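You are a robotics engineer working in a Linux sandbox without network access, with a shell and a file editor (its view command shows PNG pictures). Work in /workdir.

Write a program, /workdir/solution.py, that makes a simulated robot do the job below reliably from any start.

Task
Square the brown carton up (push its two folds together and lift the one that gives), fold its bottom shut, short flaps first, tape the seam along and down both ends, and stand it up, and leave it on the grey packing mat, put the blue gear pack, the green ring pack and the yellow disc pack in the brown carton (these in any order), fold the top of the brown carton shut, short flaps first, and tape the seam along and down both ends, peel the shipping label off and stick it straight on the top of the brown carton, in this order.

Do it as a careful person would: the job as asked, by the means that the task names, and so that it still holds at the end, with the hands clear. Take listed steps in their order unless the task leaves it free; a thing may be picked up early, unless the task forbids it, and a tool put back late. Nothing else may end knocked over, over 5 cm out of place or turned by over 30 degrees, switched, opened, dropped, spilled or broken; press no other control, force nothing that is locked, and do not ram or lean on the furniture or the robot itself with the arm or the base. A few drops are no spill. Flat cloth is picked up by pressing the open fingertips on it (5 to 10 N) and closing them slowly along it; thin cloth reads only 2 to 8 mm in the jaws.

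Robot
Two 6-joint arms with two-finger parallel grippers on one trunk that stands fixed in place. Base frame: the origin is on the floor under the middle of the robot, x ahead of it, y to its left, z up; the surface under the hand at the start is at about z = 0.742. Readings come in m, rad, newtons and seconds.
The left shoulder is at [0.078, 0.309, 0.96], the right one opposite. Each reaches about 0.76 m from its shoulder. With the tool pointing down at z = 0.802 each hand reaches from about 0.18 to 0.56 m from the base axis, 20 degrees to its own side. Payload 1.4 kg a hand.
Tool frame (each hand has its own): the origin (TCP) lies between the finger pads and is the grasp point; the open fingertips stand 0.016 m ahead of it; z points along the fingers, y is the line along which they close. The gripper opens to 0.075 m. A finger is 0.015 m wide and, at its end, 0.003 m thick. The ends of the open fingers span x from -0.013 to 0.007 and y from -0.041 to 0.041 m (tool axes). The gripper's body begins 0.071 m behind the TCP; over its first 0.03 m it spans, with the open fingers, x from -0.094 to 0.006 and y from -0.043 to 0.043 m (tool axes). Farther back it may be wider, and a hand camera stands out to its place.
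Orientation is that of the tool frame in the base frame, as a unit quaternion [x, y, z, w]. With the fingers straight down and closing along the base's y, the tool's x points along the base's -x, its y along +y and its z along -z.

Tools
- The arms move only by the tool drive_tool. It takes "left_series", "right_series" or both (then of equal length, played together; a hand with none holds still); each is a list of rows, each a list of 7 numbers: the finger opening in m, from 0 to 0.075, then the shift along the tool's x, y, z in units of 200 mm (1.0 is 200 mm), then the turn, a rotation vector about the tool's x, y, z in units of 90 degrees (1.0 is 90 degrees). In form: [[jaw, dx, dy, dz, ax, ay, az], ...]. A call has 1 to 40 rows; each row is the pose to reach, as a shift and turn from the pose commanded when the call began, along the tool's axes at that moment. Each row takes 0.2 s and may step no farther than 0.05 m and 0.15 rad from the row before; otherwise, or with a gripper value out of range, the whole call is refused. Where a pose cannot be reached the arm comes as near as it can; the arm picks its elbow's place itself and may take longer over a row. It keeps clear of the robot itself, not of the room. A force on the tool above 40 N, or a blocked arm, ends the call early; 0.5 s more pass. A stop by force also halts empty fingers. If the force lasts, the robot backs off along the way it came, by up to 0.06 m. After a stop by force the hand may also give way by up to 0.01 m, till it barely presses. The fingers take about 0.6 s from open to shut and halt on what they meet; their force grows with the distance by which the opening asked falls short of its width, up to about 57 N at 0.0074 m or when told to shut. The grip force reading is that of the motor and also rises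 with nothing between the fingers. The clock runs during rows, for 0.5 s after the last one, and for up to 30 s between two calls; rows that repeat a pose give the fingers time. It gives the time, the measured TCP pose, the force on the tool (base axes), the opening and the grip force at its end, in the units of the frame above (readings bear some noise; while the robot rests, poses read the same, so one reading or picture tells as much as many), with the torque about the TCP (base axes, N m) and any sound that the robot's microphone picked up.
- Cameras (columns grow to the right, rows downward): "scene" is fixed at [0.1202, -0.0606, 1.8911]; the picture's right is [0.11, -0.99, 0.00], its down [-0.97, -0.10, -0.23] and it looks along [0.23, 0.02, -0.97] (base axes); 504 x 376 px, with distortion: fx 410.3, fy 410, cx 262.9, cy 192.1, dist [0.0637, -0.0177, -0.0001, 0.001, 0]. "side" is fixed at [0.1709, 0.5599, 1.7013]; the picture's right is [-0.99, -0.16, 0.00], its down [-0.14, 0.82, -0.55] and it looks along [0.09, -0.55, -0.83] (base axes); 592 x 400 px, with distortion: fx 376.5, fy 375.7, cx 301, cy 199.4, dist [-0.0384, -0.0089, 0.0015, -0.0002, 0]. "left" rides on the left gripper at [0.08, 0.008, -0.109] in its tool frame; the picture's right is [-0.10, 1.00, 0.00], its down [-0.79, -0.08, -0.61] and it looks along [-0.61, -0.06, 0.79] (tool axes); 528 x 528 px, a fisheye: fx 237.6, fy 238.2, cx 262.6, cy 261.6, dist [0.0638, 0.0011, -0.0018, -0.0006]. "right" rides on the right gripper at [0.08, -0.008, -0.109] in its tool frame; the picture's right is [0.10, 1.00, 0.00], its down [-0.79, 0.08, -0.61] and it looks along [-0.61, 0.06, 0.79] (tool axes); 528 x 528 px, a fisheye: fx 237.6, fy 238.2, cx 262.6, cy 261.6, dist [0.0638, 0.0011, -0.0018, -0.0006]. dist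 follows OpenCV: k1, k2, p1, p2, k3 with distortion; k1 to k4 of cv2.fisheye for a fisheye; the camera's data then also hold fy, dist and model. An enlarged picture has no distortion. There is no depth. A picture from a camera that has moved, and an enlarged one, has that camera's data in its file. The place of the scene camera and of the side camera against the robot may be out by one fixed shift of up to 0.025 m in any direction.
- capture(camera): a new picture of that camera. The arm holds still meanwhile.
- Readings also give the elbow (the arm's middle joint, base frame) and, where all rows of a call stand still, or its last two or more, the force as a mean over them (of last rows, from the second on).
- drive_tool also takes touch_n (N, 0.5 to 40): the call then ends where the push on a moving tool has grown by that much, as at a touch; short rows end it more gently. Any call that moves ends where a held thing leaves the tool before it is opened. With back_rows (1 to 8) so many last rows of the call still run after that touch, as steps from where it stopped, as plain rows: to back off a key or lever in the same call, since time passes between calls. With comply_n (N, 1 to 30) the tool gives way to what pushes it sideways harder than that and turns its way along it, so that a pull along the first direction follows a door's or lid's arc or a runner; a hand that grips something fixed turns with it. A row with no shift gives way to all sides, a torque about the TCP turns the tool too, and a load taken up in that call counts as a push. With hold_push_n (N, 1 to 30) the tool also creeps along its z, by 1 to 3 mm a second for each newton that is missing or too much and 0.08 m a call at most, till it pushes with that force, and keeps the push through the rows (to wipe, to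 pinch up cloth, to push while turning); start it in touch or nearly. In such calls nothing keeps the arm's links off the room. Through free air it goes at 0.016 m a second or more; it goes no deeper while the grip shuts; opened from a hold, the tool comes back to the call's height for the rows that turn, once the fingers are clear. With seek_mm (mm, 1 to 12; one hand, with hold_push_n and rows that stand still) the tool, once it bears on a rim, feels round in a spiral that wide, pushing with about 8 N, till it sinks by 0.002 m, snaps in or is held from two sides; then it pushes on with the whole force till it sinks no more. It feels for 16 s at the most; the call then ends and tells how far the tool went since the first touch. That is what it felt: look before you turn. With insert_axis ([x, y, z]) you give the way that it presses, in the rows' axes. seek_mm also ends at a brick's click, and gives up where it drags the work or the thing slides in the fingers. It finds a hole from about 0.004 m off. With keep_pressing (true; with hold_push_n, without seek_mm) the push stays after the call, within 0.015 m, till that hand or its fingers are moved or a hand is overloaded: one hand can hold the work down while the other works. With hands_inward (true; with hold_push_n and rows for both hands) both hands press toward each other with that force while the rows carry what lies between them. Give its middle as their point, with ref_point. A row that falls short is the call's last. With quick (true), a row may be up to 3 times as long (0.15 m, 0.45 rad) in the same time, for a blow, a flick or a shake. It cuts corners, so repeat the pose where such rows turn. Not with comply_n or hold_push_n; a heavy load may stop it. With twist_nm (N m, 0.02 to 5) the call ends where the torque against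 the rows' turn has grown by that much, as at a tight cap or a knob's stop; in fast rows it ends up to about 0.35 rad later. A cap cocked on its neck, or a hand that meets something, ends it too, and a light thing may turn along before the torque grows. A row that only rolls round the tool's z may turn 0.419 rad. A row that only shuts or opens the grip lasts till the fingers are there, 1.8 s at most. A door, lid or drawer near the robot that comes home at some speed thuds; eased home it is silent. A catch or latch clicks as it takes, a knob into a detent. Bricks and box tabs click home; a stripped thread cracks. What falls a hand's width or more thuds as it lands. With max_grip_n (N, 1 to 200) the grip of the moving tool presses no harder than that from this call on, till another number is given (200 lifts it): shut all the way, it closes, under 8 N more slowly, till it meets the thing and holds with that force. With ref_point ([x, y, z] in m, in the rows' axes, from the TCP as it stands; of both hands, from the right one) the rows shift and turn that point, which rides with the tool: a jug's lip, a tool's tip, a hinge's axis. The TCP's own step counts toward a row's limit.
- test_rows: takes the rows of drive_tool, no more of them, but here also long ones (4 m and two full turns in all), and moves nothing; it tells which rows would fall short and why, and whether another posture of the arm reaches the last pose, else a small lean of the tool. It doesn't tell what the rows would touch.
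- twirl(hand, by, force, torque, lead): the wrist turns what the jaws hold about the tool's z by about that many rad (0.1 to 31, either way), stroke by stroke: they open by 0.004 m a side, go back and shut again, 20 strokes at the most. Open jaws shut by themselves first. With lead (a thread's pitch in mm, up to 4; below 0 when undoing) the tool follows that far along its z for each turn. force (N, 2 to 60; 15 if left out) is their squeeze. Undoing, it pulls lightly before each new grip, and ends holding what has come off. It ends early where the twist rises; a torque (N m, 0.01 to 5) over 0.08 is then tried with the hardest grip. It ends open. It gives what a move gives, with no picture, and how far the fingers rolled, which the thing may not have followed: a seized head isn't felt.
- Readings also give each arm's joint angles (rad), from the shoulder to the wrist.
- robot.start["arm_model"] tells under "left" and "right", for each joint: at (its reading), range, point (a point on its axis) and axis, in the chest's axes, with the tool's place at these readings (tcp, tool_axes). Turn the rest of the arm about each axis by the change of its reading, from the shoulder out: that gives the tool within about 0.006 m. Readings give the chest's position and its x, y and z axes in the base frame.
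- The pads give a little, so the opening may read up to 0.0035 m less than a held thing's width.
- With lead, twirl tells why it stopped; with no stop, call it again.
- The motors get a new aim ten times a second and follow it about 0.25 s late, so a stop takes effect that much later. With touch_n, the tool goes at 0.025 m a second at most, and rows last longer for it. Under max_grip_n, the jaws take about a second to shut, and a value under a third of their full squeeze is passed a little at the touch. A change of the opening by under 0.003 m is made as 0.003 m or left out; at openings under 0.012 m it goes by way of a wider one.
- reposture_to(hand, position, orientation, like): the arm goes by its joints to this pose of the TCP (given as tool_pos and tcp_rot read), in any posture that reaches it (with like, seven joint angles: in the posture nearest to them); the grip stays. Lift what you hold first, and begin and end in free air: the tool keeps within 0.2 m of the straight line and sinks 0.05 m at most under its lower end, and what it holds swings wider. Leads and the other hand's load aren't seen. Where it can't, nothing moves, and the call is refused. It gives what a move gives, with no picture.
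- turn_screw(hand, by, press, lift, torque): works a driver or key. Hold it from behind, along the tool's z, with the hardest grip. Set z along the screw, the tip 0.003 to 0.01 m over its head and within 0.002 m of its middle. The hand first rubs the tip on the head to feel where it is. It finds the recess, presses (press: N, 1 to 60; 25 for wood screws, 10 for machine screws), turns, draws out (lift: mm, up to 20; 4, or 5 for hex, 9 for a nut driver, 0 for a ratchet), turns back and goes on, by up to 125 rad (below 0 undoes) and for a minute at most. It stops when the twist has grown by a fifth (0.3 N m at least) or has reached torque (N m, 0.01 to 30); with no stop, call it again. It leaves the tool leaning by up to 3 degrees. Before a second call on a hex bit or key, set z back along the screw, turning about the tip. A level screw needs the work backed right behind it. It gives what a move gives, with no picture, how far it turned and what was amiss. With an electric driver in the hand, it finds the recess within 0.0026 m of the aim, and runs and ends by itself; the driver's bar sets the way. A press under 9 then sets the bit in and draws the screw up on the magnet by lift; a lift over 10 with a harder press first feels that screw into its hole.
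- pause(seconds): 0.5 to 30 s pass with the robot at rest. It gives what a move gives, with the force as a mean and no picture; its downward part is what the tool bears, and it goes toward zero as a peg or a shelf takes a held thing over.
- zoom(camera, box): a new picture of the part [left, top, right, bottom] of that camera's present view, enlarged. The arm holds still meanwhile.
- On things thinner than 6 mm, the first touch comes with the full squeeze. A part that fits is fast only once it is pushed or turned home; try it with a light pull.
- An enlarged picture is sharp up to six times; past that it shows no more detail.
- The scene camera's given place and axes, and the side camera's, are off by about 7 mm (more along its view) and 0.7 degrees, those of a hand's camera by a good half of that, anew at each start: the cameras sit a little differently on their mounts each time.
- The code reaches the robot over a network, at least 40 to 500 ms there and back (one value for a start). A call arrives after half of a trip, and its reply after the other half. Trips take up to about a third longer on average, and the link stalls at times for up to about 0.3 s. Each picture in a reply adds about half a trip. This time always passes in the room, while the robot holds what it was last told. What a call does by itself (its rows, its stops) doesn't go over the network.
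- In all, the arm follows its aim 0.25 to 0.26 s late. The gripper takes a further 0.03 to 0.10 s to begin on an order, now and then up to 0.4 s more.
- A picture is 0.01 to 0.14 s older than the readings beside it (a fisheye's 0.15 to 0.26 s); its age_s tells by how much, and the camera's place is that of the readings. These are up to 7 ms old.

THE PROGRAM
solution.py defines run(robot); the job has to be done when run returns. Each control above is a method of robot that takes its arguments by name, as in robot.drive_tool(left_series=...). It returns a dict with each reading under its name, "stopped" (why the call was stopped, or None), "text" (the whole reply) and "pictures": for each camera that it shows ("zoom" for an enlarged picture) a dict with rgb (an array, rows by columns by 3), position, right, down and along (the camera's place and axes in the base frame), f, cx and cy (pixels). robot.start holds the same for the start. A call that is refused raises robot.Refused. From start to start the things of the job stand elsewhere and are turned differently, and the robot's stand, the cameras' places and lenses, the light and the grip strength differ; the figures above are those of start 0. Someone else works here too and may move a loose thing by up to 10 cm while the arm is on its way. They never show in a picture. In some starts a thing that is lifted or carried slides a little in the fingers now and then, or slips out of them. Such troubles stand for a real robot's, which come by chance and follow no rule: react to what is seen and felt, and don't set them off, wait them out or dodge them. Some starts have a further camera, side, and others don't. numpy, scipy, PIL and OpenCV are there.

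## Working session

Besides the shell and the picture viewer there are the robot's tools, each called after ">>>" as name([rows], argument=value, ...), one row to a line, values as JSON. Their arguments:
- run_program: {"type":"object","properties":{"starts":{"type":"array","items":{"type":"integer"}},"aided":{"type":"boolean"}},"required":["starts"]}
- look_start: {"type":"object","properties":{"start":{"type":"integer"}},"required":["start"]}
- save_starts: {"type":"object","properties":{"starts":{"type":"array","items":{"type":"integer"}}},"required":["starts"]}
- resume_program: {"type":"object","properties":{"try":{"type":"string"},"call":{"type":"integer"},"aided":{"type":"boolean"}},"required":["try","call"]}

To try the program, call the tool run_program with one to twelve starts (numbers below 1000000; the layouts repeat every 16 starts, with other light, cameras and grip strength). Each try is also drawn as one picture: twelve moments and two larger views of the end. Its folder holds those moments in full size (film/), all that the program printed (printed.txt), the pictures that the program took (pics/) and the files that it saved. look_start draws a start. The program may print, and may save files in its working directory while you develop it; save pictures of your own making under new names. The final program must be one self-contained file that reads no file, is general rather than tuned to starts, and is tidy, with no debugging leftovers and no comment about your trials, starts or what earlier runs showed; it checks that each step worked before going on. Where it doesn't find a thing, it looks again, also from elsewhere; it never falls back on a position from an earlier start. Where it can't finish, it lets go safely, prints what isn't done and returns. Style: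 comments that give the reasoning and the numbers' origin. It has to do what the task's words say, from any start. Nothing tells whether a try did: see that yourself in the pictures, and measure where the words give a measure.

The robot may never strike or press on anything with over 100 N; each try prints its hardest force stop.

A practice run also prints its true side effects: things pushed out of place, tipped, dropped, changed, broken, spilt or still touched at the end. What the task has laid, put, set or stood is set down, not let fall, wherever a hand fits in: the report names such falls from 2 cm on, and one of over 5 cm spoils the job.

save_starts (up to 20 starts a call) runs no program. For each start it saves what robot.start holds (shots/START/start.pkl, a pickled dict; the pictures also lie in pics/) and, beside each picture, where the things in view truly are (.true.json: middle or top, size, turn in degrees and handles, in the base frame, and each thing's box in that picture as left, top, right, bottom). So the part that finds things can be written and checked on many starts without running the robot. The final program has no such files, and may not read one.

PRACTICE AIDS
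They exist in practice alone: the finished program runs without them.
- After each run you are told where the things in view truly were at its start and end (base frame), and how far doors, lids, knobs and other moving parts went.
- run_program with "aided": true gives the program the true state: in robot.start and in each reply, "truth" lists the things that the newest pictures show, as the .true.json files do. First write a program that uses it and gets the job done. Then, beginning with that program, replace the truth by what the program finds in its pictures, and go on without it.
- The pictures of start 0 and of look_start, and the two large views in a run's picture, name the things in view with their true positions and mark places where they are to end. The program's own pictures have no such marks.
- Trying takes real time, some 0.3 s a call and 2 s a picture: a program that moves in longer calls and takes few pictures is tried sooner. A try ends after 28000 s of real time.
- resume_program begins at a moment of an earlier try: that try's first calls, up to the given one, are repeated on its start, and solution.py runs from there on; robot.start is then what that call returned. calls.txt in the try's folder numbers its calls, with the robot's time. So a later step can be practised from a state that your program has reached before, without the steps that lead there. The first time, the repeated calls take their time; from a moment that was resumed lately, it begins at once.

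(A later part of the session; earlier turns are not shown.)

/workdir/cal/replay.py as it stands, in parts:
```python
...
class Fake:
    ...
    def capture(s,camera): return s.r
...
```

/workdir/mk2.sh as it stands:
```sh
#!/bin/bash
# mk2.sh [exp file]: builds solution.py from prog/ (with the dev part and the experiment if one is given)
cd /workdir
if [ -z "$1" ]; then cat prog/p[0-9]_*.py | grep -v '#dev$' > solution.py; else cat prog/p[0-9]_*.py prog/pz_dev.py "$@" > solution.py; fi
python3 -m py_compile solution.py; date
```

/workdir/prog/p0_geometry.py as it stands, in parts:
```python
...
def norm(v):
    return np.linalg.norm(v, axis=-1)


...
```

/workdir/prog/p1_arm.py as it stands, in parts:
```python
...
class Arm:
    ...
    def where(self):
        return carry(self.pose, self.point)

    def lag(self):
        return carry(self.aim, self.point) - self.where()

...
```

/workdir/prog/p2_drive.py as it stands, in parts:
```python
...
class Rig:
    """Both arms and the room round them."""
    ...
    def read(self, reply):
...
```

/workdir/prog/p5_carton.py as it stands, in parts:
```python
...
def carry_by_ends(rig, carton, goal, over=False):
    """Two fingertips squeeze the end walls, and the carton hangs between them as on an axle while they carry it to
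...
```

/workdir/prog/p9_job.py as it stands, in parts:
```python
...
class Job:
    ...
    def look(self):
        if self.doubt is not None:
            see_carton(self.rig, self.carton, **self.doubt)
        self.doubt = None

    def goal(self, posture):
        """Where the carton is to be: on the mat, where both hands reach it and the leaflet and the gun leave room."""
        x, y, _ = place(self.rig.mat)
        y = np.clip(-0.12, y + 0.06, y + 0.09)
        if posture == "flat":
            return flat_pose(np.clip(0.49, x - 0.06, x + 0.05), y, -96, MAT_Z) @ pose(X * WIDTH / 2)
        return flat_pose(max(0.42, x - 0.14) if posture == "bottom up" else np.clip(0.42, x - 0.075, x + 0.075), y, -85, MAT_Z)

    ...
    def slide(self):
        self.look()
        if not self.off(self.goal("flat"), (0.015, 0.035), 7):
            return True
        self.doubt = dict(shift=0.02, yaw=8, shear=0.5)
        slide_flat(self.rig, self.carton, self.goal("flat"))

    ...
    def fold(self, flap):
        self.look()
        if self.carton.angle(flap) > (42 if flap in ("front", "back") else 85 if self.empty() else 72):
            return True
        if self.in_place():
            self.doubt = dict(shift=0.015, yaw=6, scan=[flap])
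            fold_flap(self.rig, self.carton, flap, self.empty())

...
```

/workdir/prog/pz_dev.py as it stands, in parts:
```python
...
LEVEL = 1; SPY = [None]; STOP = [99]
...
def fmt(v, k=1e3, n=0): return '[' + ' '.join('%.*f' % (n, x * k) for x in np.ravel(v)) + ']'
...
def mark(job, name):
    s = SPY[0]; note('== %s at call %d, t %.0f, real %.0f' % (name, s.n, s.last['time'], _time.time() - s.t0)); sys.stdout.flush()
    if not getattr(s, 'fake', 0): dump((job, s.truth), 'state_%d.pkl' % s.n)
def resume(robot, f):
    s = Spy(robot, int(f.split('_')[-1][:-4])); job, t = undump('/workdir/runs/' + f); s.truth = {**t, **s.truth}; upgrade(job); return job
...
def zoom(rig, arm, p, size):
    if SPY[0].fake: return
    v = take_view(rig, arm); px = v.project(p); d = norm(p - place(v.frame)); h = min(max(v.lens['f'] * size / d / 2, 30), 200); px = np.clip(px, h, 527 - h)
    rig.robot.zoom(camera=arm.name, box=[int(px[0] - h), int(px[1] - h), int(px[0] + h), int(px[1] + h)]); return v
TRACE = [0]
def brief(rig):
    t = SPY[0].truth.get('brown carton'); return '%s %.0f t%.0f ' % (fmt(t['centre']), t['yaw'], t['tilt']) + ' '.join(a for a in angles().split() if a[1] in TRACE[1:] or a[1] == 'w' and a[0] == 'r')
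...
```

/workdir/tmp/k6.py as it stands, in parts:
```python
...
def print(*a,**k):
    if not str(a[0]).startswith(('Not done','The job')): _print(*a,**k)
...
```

```bash
cd /workdir; grep -v "^      err" runs/094_start19/printed.txt | head -60 | cut -c1-200; echo; grep -v "^      err" runs/094_start21/printed.txt | head -64 | cut -c1-200
```

```text
   found carton 0.83 gun 0.85 feeder 0.58 green pack 0.93 blue pack 0.94 yellow pack 0.70
  saw 28 carton 0.89 [501 -166 821] yaw -76.4 [3 -0 -0 0 -1 -0 0 0 -0] moved [0 0 0] [0.0 0.0 0.0]
== find the things at call 28, t 57, real 77
  saw 30 blue pack 1.00 [508 81 753] yaw 5.2 [] moved [3 1 -2] [0.1 -0.3 0.6]
  saw 33 blue pack 1.00 [506 79 754] yaw 5.0 [] moved [-2 -2 1] [-0.0 0.1 -0.2]
  saw 41 blue pack 0.89 [-5 0 15] yaw 179.9 [] moved [-1 -0 -0] [-0.1 -0.3 -0.2]
== make room at call 48, t 108, real 135
  saw 63 carton 0.98 [480 -183 822] yaw -94.7 [2 1 -0 -0 -0 1 0 -1 -0] moved [-3 12 1] [0.3 -0.1 1.3]
== slide the flat carton into reach at call 63, t 143, real 180
  saw 82 carton 0.84 [489 -111 822] yaw -93.2 [84 2 -1 -0 0 -4 -1 -0 -1] moved [4 5 0] [-0.2 0.2 1.5]
== square the carton up at call 82, t 193, real 244
  saw 95 carton 0.87 [411 -124 869] yaw -84.1 [83 1 1 0 -2 1 -1 0 -0] moved [-9 -4 2] [0.3 -0.3 0.9]
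== stand it on its top at call 95, t 235, real 297
  saw 140 carton 0.79 [399 -123 868] yaw -93.5 [87 -1 -1 1 106 -1 -1 -1 -0] moved [-12 1 -1] [-0.2 -0.4 -9.4]
== fold the left bottom flap at call 140, t 305, real 398
  saw 180 carton 0.76 [392 -127 869] yaw -94.6 [87 -1 95 2 104 1 -0 0 0] moved [-8 -5 1] [0.1 0.0 -1.1]
== fold the right bottom flap at call 180, t 375, real 517
  saw 197 carton 0.81 [402 -131 870] yaw -96.2 [91 45 96 1 105 1 -0 0 -1] moved [11 -4 0] [0.1 0.9 -1.6]
== fold the front bottom flap at call 197, t 404, real 556
  saw 257 carton 0.67 [359 -130 871] yaw 62.5 [92 45 95 48 105 1 -0 1 -1] moved [-43 2 1] [0.4 -0.2 158.6]
== fold the back bottom flap at call 257, t 497, real 674
   plan l carry the carton -2.24 [-54 40 153] 0:reach 8:j4+
   plan l carry the carton -2.26 [-54 40 134] 0:reach 8:j4+
Trouble with the step 'tape the bottom': the left hand has no room to carry the carton.
  saw 265 carton 0.64 [358 -130 871] yaw 62.6 [92 44 96 48 105 1 -0 2 -0] moved [-1 -0 -0] [0.0 0.1 0.2]
   plan l carry the carton -2.27 [-54 40 151] 0:reach 8:j4+
   plan l carry the carton -2.25 [-53 40 131] 0:reach 8:j4+
Trouble with the step 'tape the bottom': the left hand has no room to carry the carton.
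  saw 273 carton 0.63 [358 -130 870] yaw 62.6 [92 43 95 47 105 -1 -1 2 -0] moved [1 -0 -1] [0.1 0.2 -0.0]
   plan l carry the carton -2.26 [-54 40 134] 0:reach 8:j4+
   plan l carry the carton -2.25 [-53 41 129] 0:reach 1:j6- 5:j6- 8:j4+
Trouble with the step 'tape the bottom': the left hand has no room to carry the carton.
  saw 281 carton 0.64 [358 -131 870] yaw 62.7 [92 43 95 47 105 -1 -1 1 -0] moved [-0 -1 0] [0.0 -0.0 0.1]
   plan l carry the carton -2.27 [-54 40 131] 0:reach 8:j4+
   plan l carry the carton -2.27 [-55 40 153] 0:reach 8:j4+
Trouble with the step 'tape the bottom': the left hand has no room to carry the carton.
  saw 289 carton 0.61 [358 -130 870] yaw 62.5 [92 43 95 47 105 -1 -0 2 -0] moved [0 1 -0] [-0.0 0.1 -0.3]
   plan l carry the carton -2.25 [-54 40 132] 0:reach 8:j4+
   plan l carry the carton -2.24 [-53 40 131] 0:reach 8:j4+
Trouble with the step 'tape the bottom': the left hand has no room to carry the carton.
  saw 297 carton 0.59 [358 -130 870] yaw 62.5 [92 43 95 47 105 -1 -0 2 0] moved [-0 0 -0] [-0.1 -0.1 0.0]
   plan l carry the carton -2.23 [-53 40 129] 0:reach 1:j6- 5:j6- 8:j4+
   plan l carry the carton -2.25 [-53 40 132] 0:reach 8:j4+
Trouble with the step 'tape the bottom': the left hand has no room to carry the carton.
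  saw 305 carton 0.60 [358 -130 870] yaw 62.3 [93 44 95 46 105 -1 -0 2 0] moved [0 0 0] [-0.3 0.1 -0.2]
   plan l carry the carton -2.22 [-53 40 129] 0:reach 1:j6- 5:j6- 8:j4+
   plan l carry the carton -2.21 [-53 40 129] 0:reach 1:j6- 5:j6- 8:j4+
Trouble with the step 'tape the bottom': the left hand has no room to carry the carton.
  saw 313 carton 0.71 [359 -130 871] yaw 62.5 [92 43 95 46 104 -1 -1 2 0] moved [1 -0 0] [-0.2 0.1 0.2]
   plan l carry the carton -2.22 [-54 40 151] 0:reach 8:j4+
   plan l carry the carton -2.24 [-54 40 151] 8:j4+
Trouble with the step 'tape the bottom': the left hand has no room to carry the carton.
Not done: tape the bottom; lay the gun aside; stand the carton up; put the green pack in; put the blue pack in; put the yellow pack in; fold the left top flap; fold the right top flap; fold the front 

   found carton 0.92 gun 0.88 feeder 0.69 green pack 1.00 blue pack 1.00 yellow pack 0.83
  saw 27 carton 0.92 [534 -351 821] yaw -90.4 [2 -0 -0 -0 -0 0 0 -0 -0] moved [0 0 0] [0.0 0.0 0.0]
== find the things at call 27, t 46, real 67
  saw 29 blue pack 1.00 [578 -60 753] yaw -110.4 [] moved [2 1 -1] [0.0 -0.0 -0.4]
   plan l bring the blue pack -3.09 [250 60 1 0 0] 2:reach
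  saw 32 blue pack 1.00 [576 -59 754] yaw 70.1 [] moved [-2 1 1] [-0.2 0.0 0.5]
  saw 40 blue pack 0.53 [-19 -1 30] yaw -179.6 [] moved [-0 0 -1] [-0.0 1.2 0.3]
== make room at call 48, t 90, real 121
Trouble with the step 'slide the flat carton into reach': the left hand finds no free way.
  saw 59 carton 0.95 [533 -350 822] yaw -90.5 [2 1 -0 -1 -1 -0 0 -1 -1] moved [-1 1 1] [-0.4 0.2 -0.2]
  saw 74 carton 0.88 [485 -334 821] yaw -96.2 [2 1 -0 -0 -1 -0 0 -1 -1] moved [3 1 0] [0.2 -0.1 -0.2]
== slide the flat carton into reach at call 74, t 170, real 231
  saw 94 carton 0.83 [501 -257 822] yaw -90.8 [82 2 0 -0 -1 -0 0 -1 0] moved [9 11 2] [-0.5 0.2 5.3]
== square the carton up at call 94, t 217, real 291
  saw 107 carton 0.80 [419 -261 868] yaw -84.4 [81 -1 -0 1 -0 0 -0 -1 2] moved [-1 0 1] [0.0 -0.6 0.6]
== stand it on its top at call 107, t 263, real 351
  saw 152 carton 0.74 [396 -259 868] yaw -91.5 [88 -2 -1 0 103 0 -0 -0 1] moved [-24 2 -1] [-0.4 0.0 -7.1]
== fold the left bottom flap at call 152, t 329, real 445
  saw 185 carton 0.69 [390 -263 869] yaw -92.0 [88 -2 76 -2 103 1 -0 2 -1] moved [-5 -4 2] [0.9 -0.1 -0.4]
  saw 213 carton 0.85 [387 -266 869] yaw -92.4 [88 -2 100 1 103 1 -0 0 1] moved [-3 -3 -0] [-0.2 0.3 -0.4]
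== fold the right bottom flap at call 213, t 426, real 623
  saw 229 carton 0.71 [397 -234 865] yaw -96.8 [87 -2 102 -0 103 -0 -0 0 -1] moved [-23 27 -2] [0.8 -0.4 -11.8]
  saw 263 carton 0.76 [413 -241 869] yaw -94.9 [87 28 101 1 102 -1 0 3 -0] moved [15 -7 4] [-0.9 0.3 1.9]
  saw 298 carton 0.79 [418 -244 869] yaw -93.9 [88 46 102 0 103 1 0 5 -0] moved [5 -3 -0] [-0.2 -0.1 1.1]
== fold the front bottom flap at call 298, t 557, real 798
  saw 314 carton 0.68 [413 -243 869] yaw -93.4 [87 44 101 47 104 1 0 6 1] moved [-5 1 1] [0.1 0.2 0.4]
== fold the back bottom flap at call 314, t 593, real 844
  saw 317 gun 0.86 [518 -692 771] yaw 10.1 [] moved [2 0 2] [0.1 -0.2 0.7]
  saw 319 gun 0.58 [515 -691 772] yaw 10.5 [] moved [-3 1 1] [-0.2 0.1 0.4]
  saw 326 gun 0.33 [-52 18 47] yaw -179.7 [] moved [2 -0 1] [0.0 0.8 0.0]
  saw 337 gun 0.87 [411 -659 770] yaw 29.2 [] moved [2 1 1] [0.0 -0.4 0.0]
  saw 339 gun 0.87 [411 -659 771] yaw 28.8 [] moved [-1 -0 2] [0.1 -0.1 -0.4]
  saw 345 gun 0.42 [48 -19 3] yaw -0.2 [] moved [-0 -1 0] [-0.0 -0.1 -0.1]
  saw 350 gun 0.55 [48 -18 3] yaw 0.2 [] moved [-0 2 0] [-0.1 0.4 0.3]
   >> 390 ['heard: snap']
== tape the bottom at call 390, t 752, real 1108
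  saw 393 gun 0.46 [48 -20 3] yaw -0.4 [] moved [0 -2 0] [0.0 -0.1 -0.6]
== lay the gun aside at call 401, t 775, real 1146
  saw 406 carton 0.80 [416 -242 869] yaw -91.5 [87 90 101 91 104 1 -1 6 0] moved [3 1 -0] [0.1 0.0 1.9]
  saw 422 carton 0.57 [498 -267 794] yaw -50.9 [89 1 -1 -2 -0 91 101 90 104] moved [39 -6 -1] [-0.3 -0.6 34.1]
== stand the carton up at call 422, t 833, real 1222
   plan r carry the carton -0.59 [-55 40 173] 0:reach 7:j6+
   plan r carry the carton -0.59 [-55 40 173] 0:reach 7:j6+
Trouble with the step 'put the green pack in': the right hand has no room to carry the carton.
  saw 431 carton 0.59 [498 -268 794] yaw -50.8 [88 0 -0 -3 -0 91 101 90 104] moved [0 -1 0] [-0.2 0.6 0.1]
   plan r carry the carton -0.68 [-55 40 172] 0:reach 7:j6+
   plan r carry the carton -0.71 [-55 40 173] 0:reach
Trouble with the step 'put the green pack in': the right hand has no room to carry the carton.
  saw 448 carton 0.68 [496 -267 796] yaw -51.1 [88 -2 0 -2 -3 91 101 90 104] moved [-1 1 2] [-0.3 0.1 -0.2]
   plan r carry the carton -0.58 [-55 40 173] 0:reach 7:j6+
   plan r carry the carton -0.63 [-55 43 172] 0:reach 7:j6+
Trouble with the step 'put the green pack in': the right hand has no room to carry the carton.
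  saw 458 carton 0.61 [498 -268 794] yaw -50.8 [87 -1 -0 -2 -2 91 101 90 104] moved [1 -1 -1] [0.1 0.3 0.3]
   plan r carry the carton -0.72 [-55 40 171] 0:reach 7:j6+
   plan r carry the carton -0.75 [-55 40 172] 0:reach 7:j6+
Trouble with the step 'put the green pack in': the right hand has no room to carry the carton.
  saw 467 carton 0.64 [498 -268 794] yaw -51.0 [88 -0 0 -0 -0 91 101 90 104] moved [0 -0 -0] [-0.1 -0.5 -0.2]
   plan r carry the carton -0.63 [-55 40 172] 0:reach 7:j6+
   plan r carry the carton -0.63 [-55 40 172] 0:reach 7:j6+
Trouble with the step 'put the green pack in': the right hand has no room to carry the carton.
  saw 475 carton 0.58 [498 -268 794] yaw -51.2 [88 -0 -1 -2 -0 90 101 90 104] moved [-0 -0 0] [-0.1 0.2 -0.1]
   plan r carry the carton -0.63 [-55 40 172] 0:reach 7:j6+
   plan r carry the carton -0.65 [-55 40 172] 0:reach 7:j6+
Trouble with the step 'put the green pack in': the right hand has no room to carry the carton.
```

View /workdir/runs/094_start21/film.png

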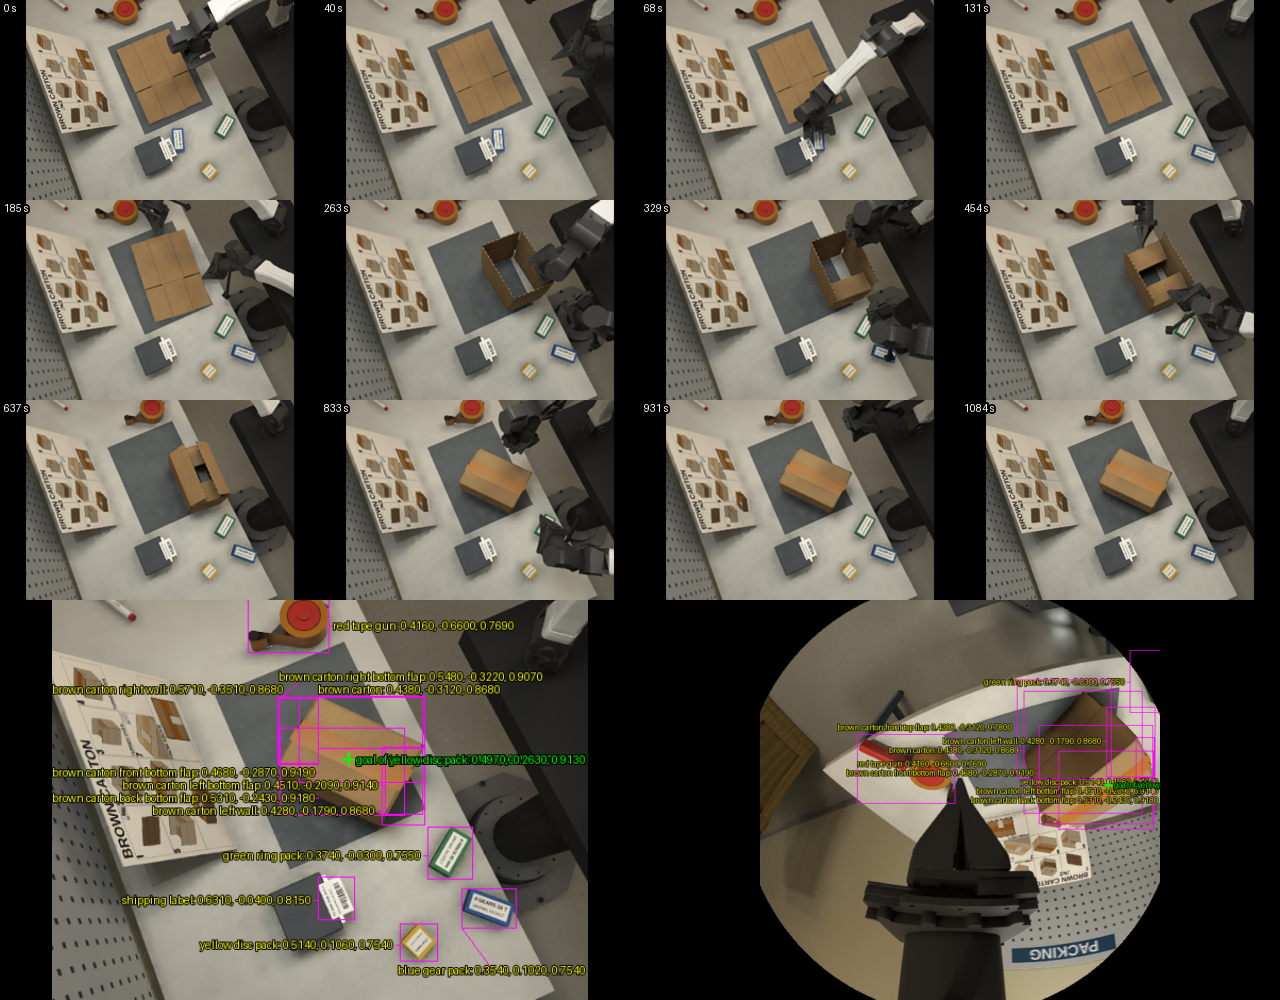

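```bash
cd /workdir; cat >> prog/pz_dev.py <<'EOF'
def pick(robot, table):
    """resumes from the state whose time is nearest: {time: (file, function)}"""
    f, g = table[min(table, key=lambda t: abs(t - robot.start['time']))]; job = resume(robot, f); g(job, job.rig); print('cpu %.0f real %.0f' % (_time.process_time(), _time.time() - SPY[0].t0))
def shot(rig, cam='scene'):
    if not SPY[0].fake: rig.read(rig.robot.capture(camera=cam))
    return brief(rig)
def lags(rig): return ' '.join(a.name[0] + fmt(-a.lag()) + 'F' + fmt(a.force, 1) for a in rig.arms)
def spy_moves(rig, cam='scene', only_push=False):
    """prints every move"""
    old = Rig.move
    def move(self, ways, pushes=None, *a, **k):
        old(self, ways, pushes, *a, **k)
        if not only_push or any(norm(a.push) > 0 for a in self.arms): print('    m', SPY[0].n, *(a.name[0] + fmt(a.where()) + fmt(-a.lag()) + 'F' + fmt(a.push, 1) for a in ways), shot(self, cam) if cam else '')
    Rig.move = move
EOF
cat > exp/g2.py <<'EOF'

def a(job,rig):
    global LEVEL; LEVEL=3; TRACE[:]=[1]
    old=Rig.move
    def move(self,ways,pushes=None,*x,**k):
        old(self,ways,pushes,*x,**k)
        if len(ways)==2:
            print('  m',SPY[0].n,*(a.name[0]+fmt(a.where())+fmt(-a.lag())+'F'+fmt(a.force,1) for a in ways),shot(self))
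            for h in rig.arms: rig.robot.zoom(camera=h.name,box=[190,190,330,330])
    Rig.move=move; job.slide()
def b(job,rig):
    global LEVEL; LEVEL=3; TRACE[:]=1,'b'
    try: job.fold('back')
    except Mishap as e: print(e)
def c(job,rig):
    global LEVEL; LEVEL=3; TRACE[:]=[1]; job.look(); mark(job,'seen'); spy_moves(rig)
    carry_by_ends(rig,job.carton,job.goal('upright'),True)
def run(robot): pick(robot,{100:('094_start18/state_51.pkl',a),404:('094_start19/state_197.pkl',b),775:('094_start21/state_401.pkl',c)})
EOF
./mk2.sh exp/g2.py
```

```text
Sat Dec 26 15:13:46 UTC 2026
```

>>> resume_program(try="094_start18", call=51, aided=true)

```text
start 18: the program ran to its end; ended at 127 s after 21 calls; force stops 0; side effects: none; picture: runs/095_start18/film.png
truly, at the start (base frame, m): brown carton middle [0.45, -0.28, 0.744], turned -101.0 degrees; grey packing mat top [0.385, -0.3, 0.742], turned -90.0 degrees; blue gear pack middle [0.442, -0.063, 0.755], turned -12.0 degrees; brown carton inside top [0.406, -0.272, 0.82], turned -101.0 degrees; green ring pack middle [0.429, 0.231, 0.755], turned 88.0 degrees; yellow disc pack middle [0.406, 0.057, 0.754], turned 133.0 degrees; shipping label middle [0.552, -0.006, 0.815], turned -116.0 degrees; brown carton left bottom flap middle [0.373, -0.23, 0.75], turned to 0.0 degrees (shut 90.0, open 0.0); brown carton front bottom flap middle [0.363, -0.263, 0.744], turned to 0.0 degrees (shut 90.0, open 0.0); brown carton left wall middle [0.457, -0.246, 0.75], turned to 2.0 degrees (shut 90.0, open 0.0); brown carton back bottom flap middle [0.334, -0.41, 0.753], turned to 0.0 degrees (shut 90.0, open 0.0); brown carton right bottom flap middle [0.331, -0.446, 0.746], turned to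 -0.0 degrees (shut 90.0, open 0.0); brown carton back wall middle [0.421, -0.427, 0.753], turned to 178.0 degrees (shut 90.0, open 0.0); brown carton left top flap middle [0.54, -0.262, 0.75], turned to 0.0 degrees (shut 90.0, open 0.0); brown carton front top flap middle [0.537, -0.297, 0.744], turned to 0.0 degrees (shut 90.0, open 0.0); brown carton right wall middle [0.415, -0.462, 0.746], turned to 2.0 degrees (shut 90.0, open 0.0)
truly, at the end (base frame, m): brown carton middle [0.468, -0.209, 0.744], turned -104.0 degrees; grey packing mat top [0.385, -0.3, 0.742], turned -90.0 degrees; blue gear pack middle [0.268, 0.125, 0.754], turned -89.0 degrees; brown carton inside top [0.424, -0.199, 0.82], turned -104.0 degrees; green ring pack middle [0.429, 0.231, 0.755], turned 88.0 degrees; yellow disc pack middle [0.406, 0.057, 0.754], turned 133.0 degrees; shipping label middle [0.552, -0.006, 0.815], turned -116.0 degrees; brown carton left bottom flap middle [0.394, -0.155, 0.75], turned to 0.4 degrees (shut 90.0, open 0.0); brown carton front bottom flap middle [0.381, -0.188, 0.744], turned to -0.0 degrees (shut 90.0, open 0.0); brown carton right wall middle [0.422, -0.389, 0.746], turned to 2.0 degrees (shut 90.0, open 0.0); brown carton right bottom flap middle [0.34, -0.368, 0.746], turned to 0.0 degrees (shut 90.0, open 0.0); brown carton left wall middle [0.476, -0.175, 0.75], turned to 2.0 degrees (shut 90.0, open 0.0); brown carton back wall middle [0.431, -0.355, 0.753], turned to 178.0 degrees (shut 90.0, open 0.0); brown carton back bottom flap middle [0.345, -0.333, 0.753], turned to 0.0 degrees (shut 90.0, open 0.0); red tape gun middle [0.369, -0.641, 0.769], turned 10.0 degrees; brown carton right top flap middle [0.505, -0.41, 0.746], turned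 to -0.0 degrees (shut 90.0, open 0.0)
truly, parts that move: brown carton left bottom flap turns from 90 (shut) to 0 (open) degrees: 0 at the start, 0 to 0.4 on the way, 0.4 at the end; brown carton front bottom flap turns from 90 (shut) to 0 (open) degrees: 0 at the start, 0 to 0 on the way, -0 at the end; brown carton left wall turns from 90 (shut) to 0 (open) degrees: 2 at the start, 2 to 2 on the way, 2 at the end; brown carton back bottom flap turns from 90 (shut) to 0 (open) degrees: 0 at the start, 0 to 0 on the way, 0 at the end; brown carton right bottom flap turns from 90 (shut) to 0 (open) degrees: -0 at the start, -0 to -0 on the way, 0 at the end; brown carton back wall turns from 90 (shut) to 0 (open) degrees: 178 at the start, 178 to 178 on the way, 178 at the end; brown carton left top flap turns from 90 (shut) to 0 (open) degrees: 0 at the start, 0 to 0 on the way, 0 at the end; brown carton front top flap turns from 90 (shut) to 0 (open) degrees: 0 at the start, 0 to 0 on the way, 0 at the end
   plan l slide the carton 1.00 [12 32 25]
   plan r slide the carton -0.32 [52 16 -172] 1:gun4#13=-3
   plan l slide the carton 1.00 [-1 30 47]
   plan r slide the carton 1.00 [12 29 -60]
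  m 61 l[430 -173 749][2 -1 2]F[-4 6 1] r[353 -528 747][-3 0 -3]F[1 -4 -2] [450 -280 744] -101 t0 rw=2
  m 65 l[399 -119 753][-4 -18 7]F[4 -4 -2] r[358 -453 746][-6 16 -4]F[1 -2 -2] [467 -210 745] -104 t1 rw=2
   lag [-4 -18 7][4 -4 -2] [-6 16 -4][1 -2 -2]
  m 69 l[403 -100 792][-0 -9 6]F[-0 -1 -1] r[370 -486 796][7 -7 6]F[0 0 -2] [468 -209 744] -104 t0 rw=2
cpu 1 real 39
```

>>> resume_program(try="094_start19", call=197, aided=true)

```text
start 19: the program ran to its end; ended at 475 s after 57 calls; force stops 0; side effects: none; picture: runs/096_start19/film.png
truly, at the start (base frame, m): brown carton middle [0.476, -0.088, 0.744], turned -76.0 degrees; grey packing mat top [0.485, -0.2, 0.742], turned -90.0 degrees; blue gear pack middle [0.498, 0.085, 0.754], turned -175.0 degrees; brown carton inside top [0.432, -0.099, 0.82], turned -76.0 degrees; green ring pack middle [0.328, 0.078, 0.755], turned 153.0 degrees; yellow disc pack middle [0.386, 0.29, 0.754], turned -104.0 degrees; shipping label middle [0.665, 0.059, 0.815], turned -75.0 degrees; brown carton left bottom flap middle [0.385, -0.074, 0.75], turned to 0.0 degrees (shut 90.0, open 0.0); brown carton front bottom flap middle [0.389, -0.109, 0.744], turned to 0.0 degrees (shut 90.0, open 0.0); brown carton left wall middle [0.467, -0.054, 0.75], turned to 2.0 degrees (shut 90.0, open 0.0); brown carton back bottom flap middle [0.425, -0.255, 0.753], turned to 0.0 degrees (shut 90.0, open 0.0); brown carton right bottom flap middle [0.437, -0.288, 0.746], turned to -0.0 degrees (shut 90.0, open 0.0); brown carton back wall middle [0.511, -0.234, 0.753], turned to 178.0 degrees (shut 90.0, open 0.0); brown carton left top flap middle [0.55, -0.034, 0.75], turned to 0.0 degrees (shut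 90.0, open 0.0); brown carton front top flap middle [0.562, -0.067, 0.744], turned to 0.0 degrees (shut 90.0, open 0.0); brown carton right wall middle [0.519, -0.268, 0.746], turned to 2.0 degrees (shut 90.0, open 0.0)
truly, at the end (base frame, m): brown carton middle [0.281, -0.092, 0.868], turned -117.0 degrees; grey packing mat top [0.485, -0.2, 0.742], turned -90.0 degrees; blue gear pack middle [0.465, 0.146, 0.754], turned 67.0 degrees; brown carton inside top [0.35, -0.127, 0.913], turned -117.0 degrees; green ring pack middle [0.328, 0.078, 0.755], turned 153.0 degrees; yellow disc pack middle [0.386, 0.29, 0.754], turned -104.0 degrees; shipping label middle [0.665, 0.059, 0.815], turned -75.0 degrees; brown carton back bottom flap middle [0.42, -0.155, 0.957], turned to 1.5 degrees (shut 90.0, open 0.0); brown carton back wall middle [0.421, -0.156, 0.868], turned to 87.6 degrees (shut 90.0, open 0.0); brown carton right bottom flap middle [0.316, -0.189, 0.911], turned to 96.7 degrees (shut 90.0, open 0.0); brown carton front bottom flap middle [0.306, -0.104, 0.945], turned to 46.4 degrees (shut 90.0, open 0.0); brown carton left bottom flap middle [0.386, -0.059, 0.912], turned to 95.5 degrees (shut 90.0, open 0.0); brown carton right wall middle [0.3, -0.223, 0.868], turned to 92.4 degrees (shut 90.0, open 0.0); brown carton back top flap middle [0.422, -0.156, 0.78], turned to -0.8 degrees (shut 90.0, open 0.0); brown carton left wall middle [0.402, -0.024, 0.868], turned to 92.4 degrees (shut 90.0, open 0.0); brown carton right top flap middle [0.3, -0.223, 0.784], turned to -0.0 degrees (shut 90.0, open 0.0)
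truly, parts that move: brown carton left bottom flap turns from 90 (shut) to 0 (open) degrees: 0 at the start, 0 to 172 on the way, 95.5 at the end; brown carton front bottom flap turns from 90 (shut) to 0 (open) degrees: 0 at the start, -4.1 to 90.6 on the way, 46.4 at the end; brown carton left wall turns from 90 (shut) to 0 (open) degrees: 2 at the start, 2 to 92.4 on the way, 92.4 at the end; brown carton back bottom flap turns from 90 (shut) to 0 (open) degrees: 0 at the start, -15.8 to 7.6 on the way, 1.5 at the end; brown carton right bottom flap turns from 90 (shut) to 0 (open) degrees: -0 at the start, -0 to 172 on the way, 96.7 at the end; brown carton back wall turns from 90 (shut) to 0 (open) degrees: 178 at the start, 45 to 178 on the way, 87.6 at the end; brown carton left top flap turns from 90 (shut) to 0 (open) degrees: 0 at the start, 0 to 0 on the way, 0 at the end; brown carton front top flap turns from 90 (shut) to 0 (open) degrees: 0 at the start, -3.4 to 11.2 on the way, 1 at the end
   plan r fold the back flap 1.00 [-70 -70 -24 31]
    t 208 0 r[-11 -10 -44]F[-3 0 -12] l[-3 -2 -0]F[0 0 0] [318 -117 868] -96 t90 bbf=1 fbf=47 lbf=96 rbf=97 rw=91
    t 216 1 r[-16 -9 -42]F[-3 0 -10] l[-4 -2 -1]F[0 0 0] [306 -108 868] -103 t90 bbf=1 fbf=47 lbf=96 rbf=97 rw=92
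    t 224 2 r[-15 -5 -26]F[-3 0 -6] l[-4 -2 -1]F[0 0 0] [294 -103 868] -109 t89 bbf=1 fbf=46 lbf=96 rbf=97 rw=92
    t 232 3 r[-13 -5 -21]F[-3 0 -5] l[-5 -2 -1]F[0 0 0] [288 -100 867] -113 t89 bbf=1 fbf=46 lbf=96 rbf=97 rw=92
    t 235 4 r[-15 -4 -23]F[-3 0 -7] l[-5 -2 -1]F[0 0 0] [281 -95 867] -117 t89 bbf=2 fbf=46 lbf=96 rbf=97 rw=92
    t 243 5 r[-13 -5 -22]F[-2 0 -7] l[-5 -2 -1]F[0 0 0] [279 -92 867] -117 t89 bbf=2 fbf=46 lbf=96 rbf=97 rw=92
    t 251 6 r[-7 -7 -22]F[-0 0 -7] l[-6 -3 -1]F[0 0 0] [281 -92 868] -117 t90 bbf=2 fbf=46 lbf=96 rbf=97 rw=92
   watch 253 l[-6 -3 -1][1 1 1] r[-7 -7 -22][0 -1 1] bbf=2 fbf=46 lbf=96 rbf=97 btf=-1 ftf=1 ltf=0 rtf=-0 bw=88 lw=92 rw=92
cpu 2 real 90
```

```bash
cd /workdir; ls runs | tail -3
```

```text
094_start21
095_start18
096_start19
```

```bash
cd /workdir; wc -l prog/*.py; cat mk2.sh; cat prog/p0_geometry.py
```

```text
   142 prog/p0_geometry.py
   292 prog/p1_arm.py
   226 prog/p2_drive.py
   374 prog/p3_vision.py
   391 prog/p4_things.py
   206 prog/p5_carton.py
   133 prog/p6_flaps.py
   172 prog/p7_tape.py
   231 prog/p8_fill.py
   242 prog/p9_job.py
   125 prog/pz_dev.py
  2534 total
#!/bin/bash
# mk2.sh [exp file]: builds solution.py from prog/ (with the dev part and the experiment if one is given)
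cd /workdir
if [ -z "$1" ]; then cat prog/p[0-9]_*.py | grep -v '#dev$' > solution.py; else cat prog/p[0-9]_*.py prog/pz_dev.py "$@" > solution.py; fi
python3 -m py_compile solution.py; date
"""Squares, tapes, fills, shuts and labels a carton with two soft arms.

The arms' readings are off by some degrees, so the outline of the packing mat serves as a calibration target:
each hand picture refines a model of where that hand truly is. All places below are in the base frame as
that model sees it, in metres; angles are in degrees unless they are joint angles. Each step of the job looks,
acts, looks again and is repeated if the carton is not as it should be.
"""
import contextlib
import copy
import functools
import itertools
import math

import cv2
import numpy as np
from scipy import ndimage
from scipy.spatial.transform import Rotation


class Mishap(Exception):
    """A step went wrong in a way that a new look and another attempt may mend."""


def first_of(attempt, options):
    """What the attempt gives for the first of the options with which it doesn't fail."""
    for option in options[:-1]:
        try:
            return attempt(option)
        except Mishap:
            continue
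    return attempt(options[-1])


# ---------------------------------------------------------------------------------------------------------
# Geometry. Poses are 4 x 4 matrices; most helpers also take stacks of them.
# ---------------------------------------------------------------------------------------------------------
X, Y, Z = np.eye(3)


def vec(*values):
    return np.array(values, float)


def norm(v):
    return np.linalg.norm(v, axis=-1)


def unit(v):
    return v / (norm(v)[..., None] + 1e-12)


def sind(angle):
    return np.sin(np.radians(angle))


def cosd(angle):
    return np.cos(np.radians(angle))


def wrap(angle, period=360):
    return (angle + period / 2) % period - period / 2


def heading(v):
    return np.degrees(np.arctan2(v[..., 1], v[..., 0]))


def spin(axis, radians):
    """Turn about a unit axis (Rodrigues' formula), for one angle or an array of them."""
    k = np.array([[0, -axis[2], axis[1]], [axis[2], 0, -axis[0]], [-axis[1], axis[0], 0]])
    a = np.asarray(radians, float)[..., None, None]
    return np.eye(3) + np.sin(a) * k + (1 - np.cos(a)) * (k @ k)


def turn(axis, degrees):
    return spin(axis, np.radians(degrees))


def from_rotvec(v):
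    v = np.asarray(v, float)
    return Rotation.from_rotvec(v.reshape(-1, 3)).as_matrix().reshape(v.shape + (3,))


def to_rotvec(R):
    return Rotation.from_matrix(R.reshape(-1, 3, 3)).as_rotvec().reshape(R.shape[:-1])


def pose(p, R=np.eye(3)):
    p = np.asarray(p, float)
    T = np.zeros(np.broadcast_shapes(p.shape[:-1], R.shape[:-2]) + (4, 4))
    T[..., :3, :3], T[..., :3, 3], T[..., 3, 3] = R, p, 1
    return T


def place(T):
    return T[..., :3, 3]


def axes(T):
    return T[..., :3, :3]


def inverse(T):
    R = np.swapaxes(axes(T), -1, -2)
    return pose(-(R @ place(T)[..., None])[..., 0], R)


def carry(T, points):
    """Points given in the frame T, in the outer frame. A stack of frames gives a stack of results."""
    points = np.asarray(points, float)
    if points.ndim == 1:
        return axes(T) @ points + place(T)
    return points @ np.swapaxes(axes(T), -1, -2) + place(T)[..., None, :]


def shifted(T, by):
    return pose(place(T) + by, axes(T))


def nudged(T, twist):
    """T shifted by twist[:3] and turned about its own origin by the rotation vector twist[3:]."""
    return pose(place(T) + twist[..., :3], from_rotvec(twist[..., 3:]) @ axes(T))


def twist_between(A, B):
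    return np.concatenate([place(B) - place(A), to_rotvec(axes(B) @ np.swapaxes(axes(A), -1, -2))], -1)


def blend(A, B, share):
    return nudged(A, twist_between(A, B) * share)


def flat_pose(x, y, yaw, z):
    return pose(np.stack(np.broadcast_arrays(x, y, z), -1), turn(Z, yaw))


def slope(function, x, step=1e-5):
    """Derivative of a function of a vector, with the vector's index last."""
    here = function(x)
    return np.stack([(function(x + step * d) - here) / step for d in np.eye(len(x))], -1)
```

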